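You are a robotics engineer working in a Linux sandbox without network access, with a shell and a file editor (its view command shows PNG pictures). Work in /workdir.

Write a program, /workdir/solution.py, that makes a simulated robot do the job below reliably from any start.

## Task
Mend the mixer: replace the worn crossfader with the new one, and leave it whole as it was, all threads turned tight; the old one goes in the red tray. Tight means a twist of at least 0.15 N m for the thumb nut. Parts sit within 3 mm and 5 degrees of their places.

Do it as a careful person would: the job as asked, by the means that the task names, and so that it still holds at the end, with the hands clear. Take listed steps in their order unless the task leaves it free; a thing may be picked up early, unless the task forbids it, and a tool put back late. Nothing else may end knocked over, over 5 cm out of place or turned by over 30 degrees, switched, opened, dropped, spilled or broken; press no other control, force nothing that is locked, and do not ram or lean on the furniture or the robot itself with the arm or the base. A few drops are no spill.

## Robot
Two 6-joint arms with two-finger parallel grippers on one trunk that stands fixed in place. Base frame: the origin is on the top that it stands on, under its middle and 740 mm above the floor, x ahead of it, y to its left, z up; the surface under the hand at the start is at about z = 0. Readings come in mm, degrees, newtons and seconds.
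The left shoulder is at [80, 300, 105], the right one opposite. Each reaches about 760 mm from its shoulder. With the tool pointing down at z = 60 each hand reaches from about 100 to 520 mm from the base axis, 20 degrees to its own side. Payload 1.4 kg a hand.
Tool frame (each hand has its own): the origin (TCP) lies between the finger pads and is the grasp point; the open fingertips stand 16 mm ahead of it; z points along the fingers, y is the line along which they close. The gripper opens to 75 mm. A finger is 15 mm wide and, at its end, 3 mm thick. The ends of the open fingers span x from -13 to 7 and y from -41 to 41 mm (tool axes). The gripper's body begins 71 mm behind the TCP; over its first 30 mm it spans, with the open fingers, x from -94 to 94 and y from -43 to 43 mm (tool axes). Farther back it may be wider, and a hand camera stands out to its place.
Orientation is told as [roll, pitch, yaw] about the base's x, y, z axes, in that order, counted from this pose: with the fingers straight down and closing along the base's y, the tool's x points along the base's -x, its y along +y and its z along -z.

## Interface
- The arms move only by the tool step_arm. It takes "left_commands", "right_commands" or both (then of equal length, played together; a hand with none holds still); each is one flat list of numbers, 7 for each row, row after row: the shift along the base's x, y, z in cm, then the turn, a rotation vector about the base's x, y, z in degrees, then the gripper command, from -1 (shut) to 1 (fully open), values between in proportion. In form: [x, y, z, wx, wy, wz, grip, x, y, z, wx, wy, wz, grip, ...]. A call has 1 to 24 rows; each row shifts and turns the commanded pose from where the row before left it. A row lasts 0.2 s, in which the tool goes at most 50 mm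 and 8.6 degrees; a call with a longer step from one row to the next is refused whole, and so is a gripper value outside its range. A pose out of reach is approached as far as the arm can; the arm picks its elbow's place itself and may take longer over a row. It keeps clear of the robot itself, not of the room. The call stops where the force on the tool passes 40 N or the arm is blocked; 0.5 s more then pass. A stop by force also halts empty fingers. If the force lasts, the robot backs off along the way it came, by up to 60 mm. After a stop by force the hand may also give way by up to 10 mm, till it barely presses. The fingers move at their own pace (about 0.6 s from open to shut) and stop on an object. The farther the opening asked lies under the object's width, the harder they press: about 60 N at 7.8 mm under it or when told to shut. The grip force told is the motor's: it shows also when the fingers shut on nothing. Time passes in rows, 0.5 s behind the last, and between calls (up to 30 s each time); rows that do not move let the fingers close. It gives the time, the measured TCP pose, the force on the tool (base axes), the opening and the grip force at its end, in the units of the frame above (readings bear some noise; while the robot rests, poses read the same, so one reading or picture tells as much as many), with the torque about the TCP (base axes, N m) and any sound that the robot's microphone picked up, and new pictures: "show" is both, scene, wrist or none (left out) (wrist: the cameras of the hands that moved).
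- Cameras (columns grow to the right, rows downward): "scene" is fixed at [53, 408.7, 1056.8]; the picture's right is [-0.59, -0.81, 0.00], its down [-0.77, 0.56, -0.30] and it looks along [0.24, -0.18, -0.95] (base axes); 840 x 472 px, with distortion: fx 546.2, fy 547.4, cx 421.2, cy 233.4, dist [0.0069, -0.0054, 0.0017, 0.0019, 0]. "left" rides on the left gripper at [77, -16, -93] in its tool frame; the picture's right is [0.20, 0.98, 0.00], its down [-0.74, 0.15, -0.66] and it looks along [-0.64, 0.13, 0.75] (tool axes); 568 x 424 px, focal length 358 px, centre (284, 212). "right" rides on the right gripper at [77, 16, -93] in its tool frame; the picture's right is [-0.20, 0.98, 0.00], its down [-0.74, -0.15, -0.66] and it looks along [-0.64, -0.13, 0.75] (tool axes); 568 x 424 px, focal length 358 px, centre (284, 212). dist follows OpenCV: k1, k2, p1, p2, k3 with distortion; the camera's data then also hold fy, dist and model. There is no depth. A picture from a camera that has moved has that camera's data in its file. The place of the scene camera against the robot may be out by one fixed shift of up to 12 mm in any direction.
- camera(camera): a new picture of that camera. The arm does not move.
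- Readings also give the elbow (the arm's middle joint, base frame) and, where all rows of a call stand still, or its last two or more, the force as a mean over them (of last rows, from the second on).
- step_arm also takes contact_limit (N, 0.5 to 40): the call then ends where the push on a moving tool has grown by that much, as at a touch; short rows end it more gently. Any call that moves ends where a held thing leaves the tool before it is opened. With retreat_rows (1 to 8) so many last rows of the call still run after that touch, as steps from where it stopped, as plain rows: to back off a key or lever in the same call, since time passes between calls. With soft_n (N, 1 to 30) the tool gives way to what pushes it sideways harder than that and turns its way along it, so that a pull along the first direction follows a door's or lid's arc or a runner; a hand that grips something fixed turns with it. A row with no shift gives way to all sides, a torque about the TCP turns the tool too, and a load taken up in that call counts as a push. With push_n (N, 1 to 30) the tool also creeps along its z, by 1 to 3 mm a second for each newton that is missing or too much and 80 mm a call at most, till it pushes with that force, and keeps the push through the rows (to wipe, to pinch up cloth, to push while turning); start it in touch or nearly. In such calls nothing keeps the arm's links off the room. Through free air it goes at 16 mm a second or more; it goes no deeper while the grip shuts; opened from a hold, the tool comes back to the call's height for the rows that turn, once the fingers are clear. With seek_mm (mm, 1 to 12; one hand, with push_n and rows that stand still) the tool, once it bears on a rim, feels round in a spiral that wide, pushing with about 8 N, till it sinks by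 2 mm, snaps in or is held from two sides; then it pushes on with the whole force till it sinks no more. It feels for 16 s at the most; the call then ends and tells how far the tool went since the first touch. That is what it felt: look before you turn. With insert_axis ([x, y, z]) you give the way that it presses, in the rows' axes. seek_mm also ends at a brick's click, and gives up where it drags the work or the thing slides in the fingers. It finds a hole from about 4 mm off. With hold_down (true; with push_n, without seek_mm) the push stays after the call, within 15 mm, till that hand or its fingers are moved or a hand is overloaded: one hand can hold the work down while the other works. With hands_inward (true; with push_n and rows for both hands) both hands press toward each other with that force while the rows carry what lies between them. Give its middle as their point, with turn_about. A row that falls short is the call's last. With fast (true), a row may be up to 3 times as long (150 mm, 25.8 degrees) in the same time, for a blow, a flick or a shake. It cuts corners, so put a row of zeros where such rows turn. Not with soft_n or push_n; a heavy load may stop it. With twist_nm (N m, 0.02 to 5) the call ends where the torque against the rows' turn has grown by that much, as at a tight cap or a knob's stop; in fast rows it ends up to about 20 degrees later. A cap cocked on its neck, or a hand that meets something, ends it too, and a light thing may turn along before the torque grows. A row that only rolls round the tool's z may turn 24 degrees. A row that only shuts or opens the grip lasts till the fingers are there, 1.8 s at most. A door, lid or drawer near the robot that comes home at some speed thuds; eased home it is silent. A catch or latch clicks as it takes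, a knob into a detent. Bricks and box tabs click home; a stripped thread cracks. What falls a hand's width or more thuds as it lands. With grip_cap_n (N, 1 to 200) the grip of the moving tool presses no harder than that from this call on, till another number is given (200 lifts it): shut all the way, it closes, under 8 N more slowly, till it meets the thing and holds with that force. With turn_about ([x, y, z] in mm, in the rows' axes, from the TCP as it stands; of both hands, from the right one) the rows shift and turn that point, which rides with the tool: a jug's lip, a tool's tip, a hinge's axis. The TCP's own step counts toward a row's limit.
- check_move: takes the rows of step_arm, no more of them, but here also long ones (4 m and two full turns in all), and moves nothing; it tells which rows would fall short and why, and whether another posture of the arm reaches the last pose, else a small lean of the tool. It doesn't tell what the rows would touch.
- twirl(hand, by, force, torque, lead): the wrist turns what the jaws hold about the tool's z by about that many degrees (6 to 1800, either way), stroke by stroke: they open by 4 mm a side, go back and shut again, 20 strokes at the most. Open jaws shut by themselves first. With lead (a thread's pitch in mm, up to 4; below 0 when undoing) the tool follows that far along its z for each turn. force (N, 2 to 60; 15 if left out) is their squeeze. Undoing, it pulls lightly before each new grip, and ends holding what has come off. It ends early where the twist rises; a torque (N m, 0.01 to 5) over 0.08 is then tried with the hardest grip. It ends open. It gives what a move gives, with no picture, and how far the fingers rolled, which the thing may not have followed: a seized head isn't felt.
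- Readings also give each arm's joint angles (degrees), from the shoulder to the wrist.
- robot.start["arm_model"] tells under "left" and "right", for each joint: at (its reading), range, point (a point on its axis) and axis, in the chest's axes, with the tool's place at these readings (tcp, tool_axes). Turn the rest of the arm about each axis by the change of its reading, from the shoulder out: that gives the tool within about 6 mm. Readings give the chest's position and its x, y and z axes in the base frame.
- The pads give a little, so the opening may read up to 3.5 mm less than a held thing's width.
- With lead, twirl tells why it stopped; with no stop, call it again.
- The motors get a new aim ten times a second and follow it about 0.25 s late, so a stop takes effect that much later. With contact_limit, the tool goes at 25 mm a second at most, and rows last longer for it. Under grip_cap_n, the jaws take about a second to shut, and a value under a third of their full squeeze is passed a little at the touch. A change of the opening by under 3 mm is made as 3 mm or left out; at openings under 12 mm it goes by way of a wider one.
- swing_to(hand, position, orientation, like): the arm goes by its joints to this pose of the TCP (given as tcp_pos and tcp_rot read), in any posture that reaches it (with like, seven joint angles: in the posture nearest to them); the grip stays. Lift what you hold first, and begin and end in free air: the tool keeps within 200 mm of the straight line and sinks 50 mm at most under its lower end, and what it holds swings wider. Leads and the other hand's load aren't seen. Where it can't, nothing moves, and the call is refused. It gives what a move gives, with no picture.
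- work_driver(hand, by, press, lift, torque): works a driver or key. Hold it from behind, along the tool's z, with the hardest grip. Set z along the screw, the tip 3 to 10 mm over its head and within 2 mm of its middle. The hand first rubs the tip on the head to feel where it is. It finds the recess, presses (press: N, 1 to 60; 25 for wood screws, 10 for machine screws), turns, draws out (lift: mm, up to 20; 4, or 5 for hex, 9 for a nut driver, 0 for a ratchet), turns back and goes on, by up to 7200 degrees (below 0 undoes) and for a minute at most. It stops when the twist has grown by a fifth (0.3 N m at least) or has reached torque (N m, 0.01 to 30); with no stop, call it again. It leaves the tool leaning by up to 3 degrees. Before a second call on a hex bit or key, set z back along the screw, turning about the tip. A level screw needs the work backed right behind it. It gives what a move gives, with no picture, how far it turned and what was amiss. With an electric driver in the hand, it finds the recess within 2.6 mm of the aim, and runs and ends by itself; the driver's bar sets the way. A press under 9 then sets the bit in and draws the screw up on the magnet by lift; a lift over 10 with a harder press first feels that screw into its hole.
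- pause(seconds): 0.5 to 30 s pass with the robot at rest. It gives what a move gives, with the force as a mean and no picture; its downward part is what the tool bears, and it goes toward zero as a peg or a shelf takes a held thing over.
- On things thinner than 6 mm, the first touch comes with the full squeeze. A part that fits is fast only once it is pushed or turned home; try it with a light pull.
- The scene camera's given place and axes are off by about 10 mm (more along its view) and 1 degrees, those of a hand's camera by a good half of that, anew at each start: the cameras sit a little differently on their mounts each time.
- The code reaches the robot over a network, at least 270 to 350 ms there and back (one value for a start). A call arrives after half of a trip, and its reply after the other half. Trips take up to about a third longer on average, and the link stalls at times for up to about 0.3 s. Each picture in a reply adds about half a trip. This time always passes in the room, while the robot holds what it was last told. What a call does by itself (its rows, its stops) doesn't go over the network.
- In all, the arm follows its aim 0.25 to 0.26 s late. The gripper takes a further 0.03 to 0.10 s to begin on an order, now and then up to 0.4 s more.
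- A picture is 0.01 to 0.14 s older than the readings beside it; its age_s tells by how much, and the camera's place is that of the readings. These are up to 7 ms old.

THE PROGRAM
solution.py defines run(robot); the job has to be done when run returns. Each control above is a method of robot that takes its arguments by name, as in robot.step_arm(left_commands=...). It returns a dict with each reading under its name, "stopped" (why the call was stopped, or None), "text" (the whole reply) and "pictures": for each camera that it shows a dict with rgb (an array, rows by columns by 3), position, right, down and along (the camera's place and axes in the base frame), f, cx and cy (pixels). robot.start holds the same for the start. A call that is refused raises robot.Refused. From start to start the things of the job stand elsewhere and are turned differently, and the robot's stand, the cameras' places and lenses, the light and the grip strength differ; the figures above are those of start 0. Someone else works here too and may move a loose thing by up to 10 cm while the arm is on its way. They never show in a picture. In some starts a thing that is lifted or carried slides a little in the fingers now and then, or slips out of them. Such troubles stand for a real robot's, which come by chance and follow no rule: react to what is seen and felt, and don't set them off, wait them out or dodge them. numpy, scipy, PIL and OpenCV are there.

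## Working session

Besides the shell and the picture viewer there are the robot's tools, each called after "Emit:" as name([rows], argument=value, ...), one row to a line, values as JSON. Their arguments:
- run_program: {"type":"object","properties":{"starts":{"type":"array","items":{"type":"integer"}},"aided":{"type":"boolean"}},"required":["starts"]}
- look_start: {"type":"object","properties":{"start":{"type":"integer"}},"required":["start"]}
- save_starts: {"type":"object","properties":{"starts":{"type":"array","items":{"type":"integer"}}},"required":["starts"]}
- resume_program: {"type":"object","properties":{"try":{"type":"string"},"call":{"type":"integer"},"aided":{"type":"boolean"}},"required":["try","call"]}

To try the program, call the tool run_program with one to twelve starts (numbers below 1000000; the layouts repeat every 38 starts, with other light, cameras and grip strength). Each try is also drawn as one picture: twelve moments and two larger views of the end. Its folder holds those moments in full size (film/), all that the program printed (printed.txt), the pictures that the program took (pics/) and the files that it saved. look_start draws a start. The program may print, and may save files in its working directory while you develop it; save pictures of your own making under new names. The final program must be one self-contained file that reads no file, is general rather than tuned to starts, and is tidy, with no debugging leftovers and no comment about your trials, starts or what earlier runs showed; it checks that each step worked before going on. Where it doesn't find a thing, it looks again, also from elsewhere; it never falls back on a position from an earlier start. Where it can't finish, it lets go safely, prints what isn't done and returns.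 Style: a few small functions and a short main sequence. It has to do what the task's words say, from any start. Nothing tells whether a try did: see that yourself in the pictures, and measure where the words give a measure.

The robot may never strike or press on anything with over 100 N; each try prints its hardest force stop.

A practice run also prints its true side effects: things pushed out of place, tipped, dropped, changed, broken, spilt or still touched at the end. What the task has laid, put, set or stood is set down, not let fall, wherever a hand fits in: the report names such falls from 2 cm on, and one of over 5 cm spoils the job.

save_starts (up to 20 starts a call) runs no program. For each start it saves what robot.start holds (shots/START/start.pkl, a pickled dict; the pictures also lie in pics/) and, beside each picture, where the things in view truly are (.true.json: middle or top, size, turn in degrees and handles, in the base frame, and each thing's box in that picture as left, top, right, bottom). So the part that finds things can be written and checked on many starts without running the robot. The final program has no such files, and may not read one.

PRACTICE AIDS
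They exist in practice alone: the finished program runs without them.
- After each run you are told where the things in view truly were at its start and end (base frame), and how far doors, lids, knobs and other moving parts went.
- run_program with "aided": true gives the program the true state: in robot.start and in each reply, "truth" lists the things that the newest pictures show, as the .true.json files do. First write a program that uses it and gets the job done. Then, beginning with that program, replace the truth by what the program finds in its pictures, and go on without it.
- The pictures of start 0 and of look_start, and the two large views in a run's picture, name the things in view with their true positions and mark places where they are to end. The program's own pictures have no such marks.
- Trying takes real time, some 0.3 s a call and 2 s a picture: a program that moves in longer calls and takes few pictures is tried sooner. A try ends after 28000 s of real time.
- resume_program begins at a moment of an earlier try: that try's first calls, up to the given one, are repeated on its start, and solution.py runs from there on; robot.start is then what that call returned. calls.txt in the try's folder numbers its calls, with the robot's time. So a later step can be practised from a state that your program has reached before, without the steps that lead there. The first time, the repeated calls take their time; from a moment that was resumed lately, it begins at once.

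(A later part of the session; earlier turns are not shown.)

```bash
cd /workdir && cat src/40_arm.py src/50_things.py src/55_bench.py
```

```text
# ---------------------------------------------------------------- the arms

SHOULDER, UPPER_ARM, FOREARM, WRIST_LINK, HAND = (20, 0, 105), 264, 252.2, 75, (44, 0, 164)
SHAKE = np.array([-0.5, 0.5, -0.5, 1, -1, -1])
STILL = np.zeros(6)


class Arm:
    """An arm's reach, readings and moves. A posture lists its joints' angles from the base out."""

    def __init__(self, robot, side):
        self.robot, self.side, self.reply, self.opening, self.sounds = robot, side, robot.start, 75, ""
        foot = np.add(robot.start["arm_model"][side]["point"][0], robot.start["chest position"])
        self.base = pose(*foot[:2])
        self.inward = -np.sign(foot[1])
        swing = sorted((173 * self.inward, -148 * self.inward))
        self.limits = np.array([swing, (-88, 118), (10, 161), (-74, 101.5), (-88, 88), (-118, 118)]).T
        self.mount = inv(self.tool) @ camera_pose(robot.start["pictures"][side])
        self.aim, self.droop, self.hitch = self.tool, STILL, None

    def read(self, name):
        return self.reply[f"{self.side}_{name}"]

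    @property
    def tool(self):
        return pose(*self.read("tcp_pos"), *self.read("tcp_rot")) @ DOWN

    def tool_at(self, posture):
        swing, shoulder, elbow, wrist, sway, roll = posture
        return (self.base @ pose(yaw=swing) @ pose(*SHOULDER, pitch=shoulder) @ pose(z=UPPER_ARM, pitch=elbow)
                @ pose(z=FOREARM, pitch=wrist) @ pose(z=WRIST_LINK, roll=sway) @ pose(yaw=roll) @ pose(*HAND))

    def posture(self, tools):
        wrists = inv(self.base) @ np.asarray(tools) @ inv(pose(*HAND))
        x, y, z = np.moveaxis(wrists[..., :3, 3], -1, 0)
        swing = np.arctan2(y, x)
        cos, sin = np.cos(swing)[..., None], np.sin(swing)[..., None]
        outward = cos * wrists[..., 0, :3] + sin * wrists[..., 1, :3]
        across = cos * wrists[..., 1, :3] - sin * wrists[..., 0, :3]
        pitch = np.arctan2(outward[..., 2], wrists[..., 2, 2]) % (2 * np.pi)
        far = np.hypot(x, y) - SHOULDER[0] - WRIST_LINK * np.sin(pitch)
        high = z - SHOULDER[2] - WRIST_LINK * np.cos(pitch)
        elbow = np.arccos(np.clip((far ** 2 + high ** 2 - UPPER_ARM ** 2 - FOREARM ** 2) / (2 * UPPER_ARM * FOREARM), -1, 1))
        shoulder = np.arctan2(far, high) - np.arctan2(FOREARM * np.sin(elbow), UPPER_ARM + FOREARM * np.cos(elbow))
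        sway, roll = np.arcsin(np.clip(-across[..., 2], -1, 1)), np.arctan2(across[..., 0], across[..., 1])
        return np.degrees(np.stack([swing, shoulder, elbow, pitch - shoulder - elbow, sway, roll], -1))

    def slack(self, tools):
        """How many degrees the joints have to spare at these poses; below 0 they are out of reach."""
        posture = self.posture(tools)
        return np.minimum(posture - self.limits[0], self.limits[1] - posture).min(-1)

    def commands(self, steps):
        rows = [np.r_[step[:3] / 10, step[3:], self.opening / 37.5 - 1] for step in steps]
        return {f"{self.side}_commands": np.ravel(rows).tolist()}

    def reaches(self, path, onward=()):
        """Whether the rest of the robot lets the arm follow a path and go on through a few more poses."""
        picks = np.unique(np.linspace(0, len(path) - 1, 24 - len(onward)).round().astype(int))
        steps = steps_along([self.tool, *np.array(path)[picks], *onward])
        try:
            return "would meet" not in self.robot.check_move(**self.commands(steps))["text"]
        except self.robot.Refused:
            return True

    def play(self, steps, look=False, **options):
        """Runs steps of shift and turn; tells whether they ran to their end."""
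        for first in range(0, len(steps), 24):
            part, show = steps[first:first + 24], "wrist" if look and first + 24 >= len(steps) else "none"
            self.reply = self.robot.step_arm(**self.commands(part), show=show, **options)
            self.sounds += str(self.reply.get("heard"))
            self.hitch = self.reply["stopped"] or ("out of reach" in self.reply["text"] and "a pose is out of reach")
            self.aim = self.tool if self.hitch else reduce(stepped, part, self.aim)
            if self.hitch:
                return False
        return True

    def run(self, steps, look=False, **options):
        if not self.play(steps, look, **options):
            raise Trouble(self.hitch)

    def relax(self, lower=0):
        """Takes the aim back to where the tool is, or a little lower, so that it hardly presses."""
        self.play(split(step_between(self.aim, pose(z=-lower) @ stepped(self.tool, self.droop)), 8))

    def follow(self, path, look=False, settle=False, pace=35):
        """Moves through poses; settle ends with a fading shake, which takes the joints' friction out."""
        steps = [row for step in steps_along([self.tool, *path]) for row in split(step, pace)]
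        if settle:
            shake = step_between(path[-1], self.tool_at(self.posture(path[-1]) + SHAKE))
            steps += [shake * change for change in np.diff(np.r_[0, np.linspace(1, 0, 9) * (-1) ** np.arange(9)])]
        self.run(steps + [STILL] * look, look)
        if settle:
            self.droop = step_between(self.tool, self.aim)

    def rise(self, height, pace=6):
        """Moves the aim up or down; tells how far the tool followed."""
        before = self.tool[2, 3]
        self.run(split(np.r_[0, 0, height, 0, 0, 0], pace))
        return self.tool[2, 3] - before

    def set_opening(self, opening, **options):
        self.opening = min(opening, 75)
        self.play([STILL], **options)

    def swept(self, start, goal):
        """The poses on the way from one pose to another when all joints turn evenly."""
        first, last = self.posture([start, goal])
        count = int(np.abs(last - first).max() / 5) + 2
        return [self.tool_at(posture) for posture in np.linspace(first, last, count)[1:]]

    def bearing(self, point):
        x, y, _ = apply(inv(self.base), point)
        return np.degrees(np.arctan2(y, x)), np.hypot(x, y)

    def lookout(self, swing, radius=120):
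        """A high pose near the arm's foot, with the camera looking outward."""
        return self.base @ pose(yaw=np.clip(swing, *self.limits[:, 0] * 0.95)) @ pose(radius, 0, 150) @ DOWN

    def scan(self, swings):
        """The views from lookouts at these swings toward the other arm."""
        views = []
        for swing in swings:
            self.follow(self.swept(self.tool, self.lookout(swing * self.inward)), look=True)
            views.append(self.view())
        return views

    def view(self):
        if self.side not in self.reply["pictures"]:
            self.play([STILL], look=True)
        hand = fingers(self.read("finger_gap")) + PALM
        return View(self.reply["pictures"][self.side], self.tool @ self.mount, [(hand, self.tool)])

    def calibrate(self, views):
        """Corrects the camera's mount by the open fingers, which stand out in the mean of these views."""
        mean = View({**self.robot.start["pictures"][self.side], "rgb": np.mean([v.rgb for v in views], 0)}, self.mount)
        trials = [fit(mean, fingers(75), pose(4 * k, 0, -5 * k), (5, 5, 5, 0.3, 0.3, 0.3), search=30) for k in (-1, 0, 1)]
        self.mount = inv(max(trials, key=lambda trial: trial[1])[0]) @ self.mount
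        for view in views:
            view.camera = view.hand[0][1] @ self.mount


def split(step, pace):
    count = int(max(norm(step[:3]) / pace, norm(step[3:]) / 8)) + 1
    return [step / count] * count


# ---------------------------------------------------------------- the things of the job

Grip = namedtuple("Grip", "pose width lean")
UPRIGHT = pose()
LYING = pose(0, -11, 10, roll=-90)
HALF_TURNS, ANY_TURN = (0, 180), range(0, 360, 15)


def grips(tips, yaws, width, leans=(0, 10, -10, 20, -20, 30, -30), frame=UPRIGHT, cants=(0,)):
    """Grips with the fingertips at a point, leaning about the line along which they close or canted across it."""
    return [Grip(frame @ pose(*tips, yaw=yaw) @ pose(roll=cant, pitch=lean) @ pose(z=16) @ DOWN, width, abs(lean) + 3 * abs(cant))
            for yaw in yaws for lean in leans for cant in cants]


class Thing:
    """Something on the bench. Its frame lies in the middle of its foot.

    turns are those that leave it looking the same, rests the ways it can lie; seat is its place in
    the mixer, and entry the height over the seat at which it still hangs free.
    """
    shape = body = tint = seat = place = None
    grips, turns, rests, entry, sag, raised, tips, least_score = (), HALF_TURNS, (UPRIGHT,), 0, 0, 0, 4, 0.6

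    def __init__(self, name, size, **traits):
        self.name, self.size = name, np.array(size, float)
        vars(self).update(traits)

    def patch(self, rest):
        """The middle and the extent of what shows in the thing's tint when it rests that way."""
        return apply(rest, (0, 0, self.size[2] / 2)), np.abs(rest[:3, :3]) @ self.size

    @property
    def points(self):
        xs, ys = (np.linspace(-length / 2, length / 2, int(length / 30) + 2) for length in self.size[:2])
        return np.array([(x, y, z) for x in xs for y in ys for z in (0, self.size[2])])

    def distance(self, points):
        return outside(points, self.place, self.size)


def outside(points, place, size):
    """How far points lie outside a box that stands at a place."""
    beyond = np.abs(apply(inv(place @ pose(z=size[2] / 2)), points)) - np.divide(size, 2)
    return norm(np.maximum(beyond, 0), axis=-1) + np.minimum(beyond.max(-1), 0)


def cap(name, colour, seat):
    ways = grips((0, 0, 5), (0, 180), 13.5) + grips((0, 0, 5), (90, 270), 23.4)
    body, stripe = block(0, 0, 0.3, 17.8, 23.4, 13.4, colour), face(oblong(0, 0, 18.1, 21.5, 2.5), WHITE)
    return Thing(name, (24, 14, 18), shape=body + stripe, body=body, tint=colour, grips=ways, seat=seat, entry=13, tips=1)


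def nut(name, seat):
    ways = grips((0, 0, 6), ANY_TURN, 23.4)
    return Thing(name, (24, 24, 16), shape=nut_shape(), tint=BLACK, grips=ways, seat=seat, entry=19, turns=ANY_TURN)


def crossfader(name, colour, tint):
    """Its grips: upright across its width, lying across its height, and lying by its lever."""
    ways = grips((0, 0, 9), HALF_TURNS, 19.1) + grips((0, 19.5, 7.5), [90], 7.8, [37], inv(LYING))
    for x, yaw in ((17, 0), (-17, 180)):
        ways += grips((x, 0, 5), [yaw], 21.4, frame=inv(LYING)) + grips((x, 0, 10), [yaw], 21.4, (0, 15, -15), inv(LYING), (18, -18))
    return Thing(name, (84, 20, 22), shape=fader_shape(colour), tint=tint, grips=ways, seat=pose(0, -107, 35),
                 entry=16, rests=(UPRIGHT, LYING))


def red_tray():
    return Thing("red tray", (150, 110, 25), shape=tray_shape(), tint=RED)


class Mixer(Thing):
    """The case with the parts that sit on it."""

    def __init__(self):
        super().__init__("mixer", (220, 300, 81), tint=SILVER, turns=[0], least_score=0.25, case=case_shape())
        ribs = grips((-94.3, 9, 6), (90, 270), 11.6) + grips((94.3, 9, 6), (90, 270), 11.6)
        self.plate = Thing("face plate", (218, 147, 20), shape=plate_shape(), tint=SILVER, grips=ribs, turns=[0],
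                           seat=pose(0, -75, 58), entry=23, sag=10, least_score=0.25)
        self.caps = [cap("left cap", BLACK, pose(-36, -38, 63)), cap("right cap", BLACK, pose(36, -38, 63)),
                     cap("red cap", RED, pose(0, -107, 63, yaw=90))]
        self.nuts = [nut("left nut", pose(-85, -122, 61)), nut("right nut", pose(85, -122, 61))]
        self.fader = crossfader("worn crossfader", BEIGE, SILVER)
        self.parts = [self.fader, self.plate, *self.nuts, *self.caps]

    @property
    def shape(self):
        hidden = self.parts[:1] if self.plate in self.parts else []
        return self.case + total(part.shape.at(pose(z=part.raised) @ part.seat) for part in self.parts if part not in hidden)

    def patch(self, rest):
        return self.plate.patch(self.plate.seat @ pose(z=-7))

    def distance(self, points):
        boxes = ((0, (220, 300, 61)), (-75, (200, 125, 81)), (82, (120, 110, 76)))
        return np.min([outside(points, self.place @ pose(y=y), size) for y, size in boxes], 0)


# ---------------------------------------------------------------- finding things

def merit(view, shape, place, others):
    """The share of a shape's pixels that have the right tint; less where only a few of them show."""
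    colours, _, owner = render(view, [(shape.shaded(place, 0), place), *view.hand, *others])
    colours, seen = colours[owner == 0], view.tints[:, owner == 0]
    right = np.where(colours.any(1), (seen & tints_of(colours)).any(0), ~seen[TINTS.index(MAT)])
    return right.sum() / (len(right) + 100) * min(len(right) / 3000, 1) ** 0.15


def sightings(view, thing, others, middle, radius):
    """The poses at which a patch of the thing's tint and size shows best, with their scores."""
    votes = view.votes(thing.tint, others)
    for rest in thing.rests:
        centre, extent = thing.patch(rest)
        cell = max(extent[:2].min() / 20, radius / 200)
        inner = (extent[:2] / cell / 2).round().astype(int) * 2 + 1
        outer = inner + 2 * (inner.min() // 4 + 1)
        peaks = []
        for yaw in range(0, 180, 6):
            corner = pose(*middle[:2], centre[2], yaw=yaw) @ pose(-radius, -radius)
            grid = view.overhead(votes, corner, cell, int(2 * radius / cell))
            inside, around = (cv2.boxFilter(grid, -1, box.tolist(), None, (-1, -1), False, cv2.BORDER_CONSTANT) for box in (inner, outer))
            scores = inside / inner.prod() - 0.5 * (around - inside) / (outer.prod() - inner.prod())
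            for _ in range(3):
                _, score, _, spot = cv2.minMaxLoc(scores)
                peaks.append((score, corner @ pose(*np.multiply(spot, cell))))
                cv2.circle(scores, spot, int(inner.max()), -1, -1)
        kept = []
        for score, place in sorted(peaks, key=lambda peak: -peak[0]):
            known = [norm((place - k)[:2, 3]) < 0.6 * extent.max() and abs(place[0, :2] @ k[0, :2]) > 0.7 for k in kept]
            if score > thing.least_score and len(kept) < 4 and not any(known):
                kept.append(place)
                flips = [0] if 180 in thing.turns and rest is UPRIGHT else HALF_TURNS
                yield from ((score, place @ pose(yaw=flip) @ pose(*-centre) @ rest) for flip in flips)


def doubt(place, across, up, tilt, turn):
    """A spread along and about a thing's own axes, whichever of them points up."""
    upright = np.abs(place[2, :3])
    return np.r_[across + (up - across) * upright, tilt + (turn - tilt) * upright]


def find(views, thing, others=(), middle=(250, 0), radius=600):
    """The pose at which a thing is most surely seen in these views, or None."""
    shape, others = thing.shape, list(others)
    found = [(score, place, view) for view in views for score, place in sightings(view, thing, others, middle, radius)]
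    trials = [(0.3, None)]
    for _, place, view in sorted(found, key=lambda entry: -entry[0])[:40]:
        for search in (24, 8):
            place, quality = fit(view, shape, place, doubt(place, 20, 7, 1.5, 7), view.hand + others, search)
            if quality < 0.25:
                break
        else:
            trials.append((quality * merit(view, shape, place, others), place))
    return max(trials, key=lambda trial: trial[0])[1]


# ---------------------------------------------------------------- room on the bench

class Site(namedtuple("Site", "places bonus host")):
    """Places to choose from, in the frame of the thing that hosts them, if any."""

    @property
    def frame(self):
        return self.host.place if self.host else UPRIGHT


def robot_parts(arm, other):
    """What one arm has to keep clear of: the camera's mast, its own foot and the other arm at rest."""
    mast = [Thing("mast", size, place=pose(-40, -5)) for size in ((100, 100, 70), (50, 50, 800))]
    return mast + [Thing("foot", (80, 80, 135), place=arm.base), Thing("arm", (260, 120, 600), place=other.base @ pose(70))]


class Bench:
    """Where the mat is free, and how far points are from what is known or may be in the way."""
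    CORNER, CELL, COUNT = np.array([-600, -900]), 5, 360

    def __init__(self, views, things, fixtures):
        self.things, self.fixtures = things, fixtures
        known = [(thing.shape, thing.place) for thing in things]
        across, along = np.meshgrid(*[np.arange(self.COUNT) * self.CELL] * 2)
        self.cells = np.dstack([across + self.CORNER[0], along + self.CORNER[1], 0 * across])
        tally = np.zeros(across.shape)
        for view in views:
            ahead = apply(inv(view.camera), self.cells)[..., 2] > 0
            weight = 1 / (1 + (norm(self.cells[..., :2] - view.camera[:2, 3], axis=-1) / 250) ** 4) if view.hand else 0.2
            tally += ahead * weight * view.overhead(view.votes(MAT, known), pose(*self.CORNER), self.CELL, self.COUNT)
        mat = cv2.medianBlur((tally > 0.05).astype(np.uint8), 3) > 0
        beside = self.room(self.cells[..., None, :])
        self.mat, self.open = self.depth(mat), self.depth(mat | (beside < 50) | ((beside < 150) & (tally > -0.05)))

    def depth(self, region):
        """How far each cell lies inside a region; below 0 outside it."""
        inside, outside = (cv2.distanceTransform(part.astype(np.uint8), cv2.DIST_L2, 5) for part in (region, ~region))
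        return (inside - outside) * self.CELL

    def least(self, chart, points):
        cells = np.clip((points[..., :2] - self.CORNER) / self.CELL + 0.5, 0, self.COUNT - 1).astype(int)
        return chart[cells[..., 1], cells[..., 0]].min(-1)

    def room(self, points, skipped=()):
        return np.min([thing.distance(points).min(-1) for thing in self.things + self.fixtures if thing not in skipped], 0)

    def comfort(self, points, skipped=()):
        """Up to 25 for sets of points well clear of everything; below 0 where they may touch."""
        room = np.minimum(self.room(points, skipped) - 5, 25)
        return np.minimum(room, 5) + np.clip(room - 5, 0, 20) * 0.5 * (1 + np.clip(self.least(self.open, points) / 30, -1, 1))

    def spots(self, thing, rest, base, near):
        """The places on the mat around an arm's base at which a thing would lie well."""
        cells = self.cells[::4, ::4][self.mat[::4, ::4] > thing.size.min() / 2 + 12]
        cells = cells[norm(cells - base[:3, 3], axis=1) < 480]
        places = np.tile([pose(yaw=yaw) @ rest for yaw in range(0, 360, 15)], (len(cells), 1, 1, 1))
        places[..., :3, 3] += cells[:, None]
        places = places.reshape(-1, 4, 4)
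        points = apply(places, thing.points)
        margin = np.minimum(self.least(self.mat, points), self.room(points, [thing]) - 10)
        handy = np.interp(norm(places[:, :2, 3] - base[:2, 3], axis=1), (100, 200, 380, 480), (0, 10, 10, 2))
        bonus = np.minimum(margin, 35) + handy - 0.03 * norm(places[:, :2, 3] - near[:2], axis=1)
        return Site(places[margin > 10], bonus[margin > 10], None)
```

```bash
cd /workdir && cat src/60_hand.py
```

```text
# ---------------------------------------------------------------- taking and setting down

PLAY, HOVER, STROKE = 18, 60, 135


def hand_points(gap):
    """Points on the outside of the hand and wrist, in the tool's frame; the first four are its tips."""
    fingers_side = np.linspace([(x, gap / 2 + 3, 16) for x in (-6.5, 6.8)], [(x, gap / 2 + 25, -66) for x in (-78, 6.8)], 5)
    body = [(x, 43, -71) for x in (-94, -47, 47, 94)] + [(100, 35, -115), (-85, 35, -170), (0, 35, -170), (-44, 35, -250)]
    side = np.r_[fingers_side.reshape(-1, 3), body]
    return np.stack([side, side * (1, -1, 1)], 1).reshape(-1, 3)


def levelled(thing):
    """A thing's place without the errors in its tilt and height."""
    up = thing.place[:3, np.abs(thing.place[2, :3]).argmax()]
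    place = stepped(thing.place, np.r_[0, 0, 0, np.degrees(np.cross(up * np.sign(up[2]), (0, 0, 1)))])
    return pose(z=-apply(place, thing.points)[:, 2].min()) @ place


class Hand:
    """Plans grips and routes for one arm, measures things with its camera and knows what it holds."""

    def __init__(self, arm, bench, mixer):
        self.arm, self.bench, self.mixer = arm, bench, mixer
        self.held = self.grip = self.as_taken = self.in_hand = None
        self.barred = []

    def place_of(self, thing):
        if thing is self.held:
            return self.arm.tool @ self.in_hand
        return self.mixer.place @ pose(z=thing.raised) @ thing.seat if thing in self.mixer.parts else thing.place

    def seats(self, thing):
        return Site(np.array([thing.seat @ pose(yaw=turn) for turn in thing.turns]), 0, self.mixer)

    def spots(self, thing, rest=UPRIGHT):
        """The places on the mat for a thing; those in the room that the face plate will need count less."""
        plate = self.mixer.plate
        site = self.bench.spots(thing, rest, self.arm.base, apply(self.mixer.place, (0, -75, 0)))
        kept = thing is not plate and plate in self.mixer.parts and self.best(plate, self.spots(plate))
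        if kept:
            site.bonus[:] -= np.interp(outside(apply(site.places, thing.points), kept[1], plate.size).min(-1), (25, 50), (40, 0))
        return site

    def site_of(self, thing):
        return Site(thing.seat[None], 0, self.mixer) if thing in self.mixer.parts else Site(levelled(thing)[None], 0, None)

    def tools(self, thing, site, grip):
        """The hand's poses for a grip at a site's places; for a nut on its stud, all through a stroke."""
        turns = np.linspace(0, -STROKE, 4) if site.host is self.mixer and thing in self.mixer.nuts else [0]
        places = levelled(site.host) @ site.places if site.host else site.places
        return np.array([places @ pose(yaw=turn) @ grip.pose for turn in turns])

    def rate(self, thing, site, grip):
        """How well the hand can hold a thing with this grip at a site's places; -inf where it can't."""
        tools = self.tools(thing, site, grip)
        slack = [self.arm.slack(pose(z=lift) @ tools) for lift in (0, 20, 45, 75)]
        reach = np.min([*slack[0], *slack[1], slack[2][0]], 0) - 2
        usable = (reach > 0) & (tools[0, :, 2, 2] < -0.66)
        for barred in self.barred:
            usable &= norm(apply(tools[0], np.eye(3) * 100) - apply(barred, np.eye(3) * 100), axis=-1).max(-1) > 15
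        points = apply(tools[:, usable], hand_points(grip.width + PLAY))
        comfort = np.minimum(self.bench.comfort(points, [thing, site.host]), 2 * self.bench.room(points[..., 16:, :], [thing]) - 8)
        comfort[points[..., 4:, 2].min(-1) < 6] = -1
        crowding = np.interp(self.bench.room(points, self.bench.things), (0, 70), (25, 0))
        scores = np.full(len(usable), -np.inf)
        scores[usable] = np.where(comfort > 0, comfort - crowding, -np.inf).min(0)
        scores += np.interp(reach, (0, 5, 25), (0, 15, 18)) + np.clip(slack[3][0], -3, 3) + site.bonus - 0.25 * grip.lean
        if site.host is self.mixer:
            scores -= 0.06 * norm(apply(tools, [(-130, 0, 0)])[..., 0, :2] - self.mixer.place[:2, 3], axis=-1).mean(0)
        return scores

    def ease(self, thing, grip):
        """How well the hand can take a thing from where it is."""
        return self.rate(thing, self.site_of(thing), grip)[0]

    def before(self, thing, site, later):
        """A site whose places also count by how well the thing can go on from them to a later one."""
        ways = [grip for grip in thing.grips if (site.places[:1] @ grip.pose)[:, 2, 2].sum() < 0 and grip.lean < 40]
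        bonus = np.max([self.rate(thing, site, grip) + self.rate(thing, later, grip).max(initial=-np.inf) for grip in ways], 0)
        return Site(site.places[bonus > -np.inf], bonus[bonus > -np.inf], None)

    def best(self, thing, site):
        """The grip and the place of a site that suit each other best, or None."""
        if thing is self.held:
            ways = [(0, self.grip)]
        else:
            ways = [(self.ease(thing, grip), grip) for grip in thing.grips]
        best, limit = (-np.inf, None), 46 + np.max(site.bonus, initial=-99)
        for score, grip in sorted(ways, key=lambda way: -way[0]):
            if score + limit - 0.25 * grip.lean > best[0] + 1 and len(site.places):
                scores = score + self.rate(thing, site, grip)
                best = max(best, (scores.max(), (grip, site.places[scores.argmax()])), key=lambda option: option[0])
        return best[1]

    def gets_to(self, thing, site, grip):
        """Asks the robot whether its body is in the way of a grip, and bars the grip there if so."""
        tools = self.tools(thing, site, grip)[:, 0]
        if self.route(self.above(tools[0], HOVER), tools):
            return True
        self.barred.append(tools[0])
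        return False

    def choose(self, thing, site):
        """The best grip and place that the arm gets to, or None."""
        for _ in range(30):
            choice = self.best(thing, site)
            if choice is None:
                return None
            grip, goal = choice[0], Site(choice[1][None], 0, site.host)
            if (thing is self.held or self.gets_to(thing, self.site_of(thing), grip)) and self.gets_to(thing, goal, grip):
                return choice
        return None

    def plan(self, thing, site):
        choice = self.choose(thing, site)
        if choice is None:
            raise Trouble(f"there is no way to move the {thing.name}")
        return choice

    def above(self, tool, height):
        """The pose that far over another, or as far over it as the arm reaches."""
        options = [pose(z=lift) @ tool for lift in np.arange(height, 0, -5)]
        return next((option for option in options if self.arm.slack(option) > 2), tool)

    def climb(self, tool, points, height):
        """Two poses that lift the points over a height: straight up, then by the shoulder."""
        top = high = self.above(tool, height - apply(tool, points)[:, 2].min())
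        for lift in range(2, 30, 2):
            if apply(high, points)[:, 2].min() < height - 2:
                high = self.arm.tool_at(self.arm.posture(top) - (0, lift, 0, 0, 0, 0))
        return [top, high]

    def route(self, goal, onward=()):
        """The best way to a pose, over everything on the bench, that the robot's body allows; or None."""
        arm, points, routes = self.arm, hand_points(self.arm.opening), []
        if self.held:
            points = np.r_[points, apply(self.in_hand, self.held.points)]
        for height in (108, 145):
            first, last = self.climb(arm.tool, points, height), self.climb(goal, points, height)[::-1]
            swings = arm.posture([arm.tool, goal])[:, 0]
            for radius in (None, 230, 130):
                stops = first + [arm.lookout(swing, radius) for swing in swings if radius] + last
                path = [stops[0]] + [step for a, b in zip(stops, stops[1:]) for step in arm.swept(a, b)]
                comfort = self.bench.comfort(apply(np.array(path), points))
                routes.append((comfort.min() + comfort.mean() - 0.1 * len(path), path + [goal]))
        ranked = sorted(routes, key=lambda route: -route[0])
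        return next((path for _, path in ranked if arm.reaches(path, onward)), None)

    def travel(self, goal):
        """Goes to a pose, and ends with a picture."""
        path = self.route(goal)
        if path is None:
            raise Trouble("the robot's body is in the way")
        self.arm.follow(path, look=True, settle=True)

    def rest(self):
        if norm(self.arm.tool - self.arm.lookout(0)) > 15:
            self.travel(self.arm.lookout(0))

    def surroundings(self, skipped):
        things = [thing for thing in [*self.bench.things, self.held] if thing not in (None, skipped)]
        return [(thing.shape, self.place_of(thing)) for thing in things]

    def track(self, thing, spread=(3, 3, 1, 1.5), search=8):
        """Measures a loose thing, or the mixer around a part's seat, close to where it was."""
        subject, centre = (thing, UPRIGHT) if thing in self.bench.things else (self.mixer, thing.seat)
        view, guess, others = self.arm.view(), subject.place @ centre, self.surroundings(subject)
        shape = subject.shape.at(inv(centre))
        place, quality = fit(view, shape, guess, doubt(guess, *spread), view.hand + others, search)
        if quality * merit(view, shape, place, others) < 0.2:
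            return False
        subject.place = place @ inv(centre)
        return True

    def locate(self, thing):
        """Finds a loose thing again, from here or else from elsewhere."""
        old = thing.place
        for view in self.views_of(old[:3, 3]):
            place = find([view], thing, self.surroundings(thing), old[:2, 3], 130 + thing.size.max() / 2)
            if place is not None:
                thing.place = min((place @ pose(yaw=turn) for turn in thing.turns), key=lambda new: norm(new[:3, :3] - old[:3, :3]))
                return
            if self.track(thing, (8, 5, 2, 4), 20):
                return
        raise Trouble(f"the {thing.name} is not to be seen")

    def views_of(self, point):
        yield self.arm.view()
        self.arm.opening = self.arm.opening if self.held else 75
        swing, radius = self.arm.bearing(point)
        for nearer, aside in ((110, 0), (170, 60), (170, -60), (50, 70), (50, -70)):
            path = self.route(self.arm.lookout(swing + np.degrees(aside / radius), np.clip(radius - nearer, 120, 290)))
            if path:
                self.arm.follow(path, look=True, settle=True)
                yield self.arm.view()

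    def inspect(self):
        """Measures how the held thing sits in the fingers, whose shadow hides what is printed on it."""
        view, shape = self.arm.view(), (self.held.body or self.held.shape).at(self.as_taken)
        others = view.hand + self.surroundings(self.held)
        for search, least in ((0, 0.4), (30, 0.5)):
            place, quality = fit(view, shape, self.arm.tool, (2, 0.5, 2, 1.5, self.held.tips, 1), others, search, 100)
            if quality > least:
                self.in_hand = inv(self.arm.tool) @ place @ self.as_taken
                return

    def confirm(self, thing):
        """Measures a loose thing or a part's seat anew; tells whether it is about where it was."""
        subject = thing if thing in self.bench.things else self.mixer
        old, tool = subject.place, self.arm.tool
        if subject is thing or not self.track(thing, (15, 10, 3, 4), 40):
            self.locate(subject)
        change = step_between(old, subject.place)
        return norm(change[:2]) < 20 and norm(change[3:]) < 15 and norm(self.arm.tool - tool) < 2

    def approach(self, thing, site):
        """Brings the open hand over a thing that is to go to a site; gives the grip for it."""
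        for _ in range(4):
            grip = self.plan(thing, site)[0]
            self.arm.opening = grip.width + PLAY
            self.travel(self.above(self.place_of(thing) @ grip.pose, HOVER))
            if self.confirm(thing):
                return grip
        raise Trouble(f"the {thing.name} is never where it was")

    def close_in(self, thing, grip, heights=(25, 0, 0, 0, 0)):
        """Brings the open fingers around a thing."""
        for height in heights:
            self.arm.follow([self.place_of(thing) @ grip @ pose(z=-height)], look=True, settle=True, pace=12)
            if not self.track(thing):
                raise Trouble(f"the {thing.name} is not where it was")
            miss = step_between(self.arm.tool, self.place_of(thing) @ grip)
            if norm(miss[:3]) < 1.3 and norm(miss[3:]) < 2:
                return
        if norm(miss[:3]) > 4:
            raise Trouble(f"the fingers do not get around the {thing.name}")

    def shut(self, thing, grip):
        """Shuts the fingers, which square the thing up and centre it between them."""
        offset = to_twist(inv(self.arm.tool) @ self.place_of(thing) @ grip.pose)
        self.grip, self.as_taken = grip, to_pose(offset * (1, 0, 1, 0, 1, 0)) @ inv(grip.pose)
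        self.arm.set_opening(0, grip_cap_n=200)
        if not self.grips_it():
            raise Trouble(f"the fingers missed the {thing.name}")

    def grips_it(self):
        return self.arm.opening == 0 and abs(self.arm.read("finger_gap") - self.grip.width) < 2.5

    def hold(self, thing):
        (self.mixer.parts if thing in self.mixer.parts else self.bench.things).remove(thing)
        self.held, self.in_hand = thing, self.as_taken

    def pick_up(self, thing, site):
        if thing is not self.held:
            grip = self.approach(thing, site)
            self.close_in(thing, grip.pose)
            self.shut(thing, grip)
            self.hold(thing)
            self.arm.follow([self.above(self.arm.tool, 45 + thing.sag)], pace=10)

    def push(self, step, most, done):
        """Moves the aim up or down in steps, with the hand kept straight, till done(lag); tells if so."""
        arm, start = self.arm, self.arm.tool
        for aim in np.arange(step, np.sign(step) * (most + 1), step):
            arm.run([np.r_[0, 0, step, np.clip(0.8 * step_between(arm.tool, start)[3:], -1, 1)]])
            if done(abs(aim - (arm.tool[2, 3] - start[2, 3]))):
                return True
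        return False

    def let_go(self, seated=False):
        """Opens the fingers, rises and takes a picture."""
        if self.held:
            self.held.place = self.place_of(self.held)
            (self.mixer.parts if seated else self.bench.things).append(self.held)
            self.held = None
        if self.arm.opening == 0:
            self.arm.set_opening(max(self.grip.width, self.arm.read("finger_gap")) + PLAY)
        self.arm.follow([self.above(self.arm.tool, 50)], look=True, pace=12)

    def carry(self, site):
        """Brings the held thing over the best of a site's places, and gives that place."""
        for _ in range(4):
            place, old = self.plan(self.held, site)[1], site.frame
            self.travel(self.above(old @ place @ inv(self.in_hand), 50))
            self.inspect()
            if not site.host or self.held is self.mixer.plate or self.confirm(self.held if site.host is self.mixer else site.host):
                return place
        raise Trouble(f"the {site.host.name} is never where it was")

    def recover(self):
        """Gets clear after a step went wrong, and looks for what has left the fingers."""
        lost = self.held
        self.arm.relax()
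        if lost and self.grips_it():
            self.arm.follow([self.above(self.arm.tool, 30)], pace=8)
            return
        self.let_go()
        if lost:
            lost.place = levelled(lost)
            self.locate(lost)

    def set_down(self, site):
        thing, place = self.held, self.carry(site)
        self.arm.follow([self.above(site.frame @ place @ inv(self.in_hand), 18 + thing.sag)], settle=True, pace=12)
        if not self.push(-5, 70, lambda lag: lag > 8 + thing.sag):
            raise Trouble(f"there is nothing under the {thing.name}")
        self.arm.relax(3 + thing.sag)
        self.let_go()
        if not self.track(thing, (4, 3, 2, 4), 20):
            self.locate(thing)
```

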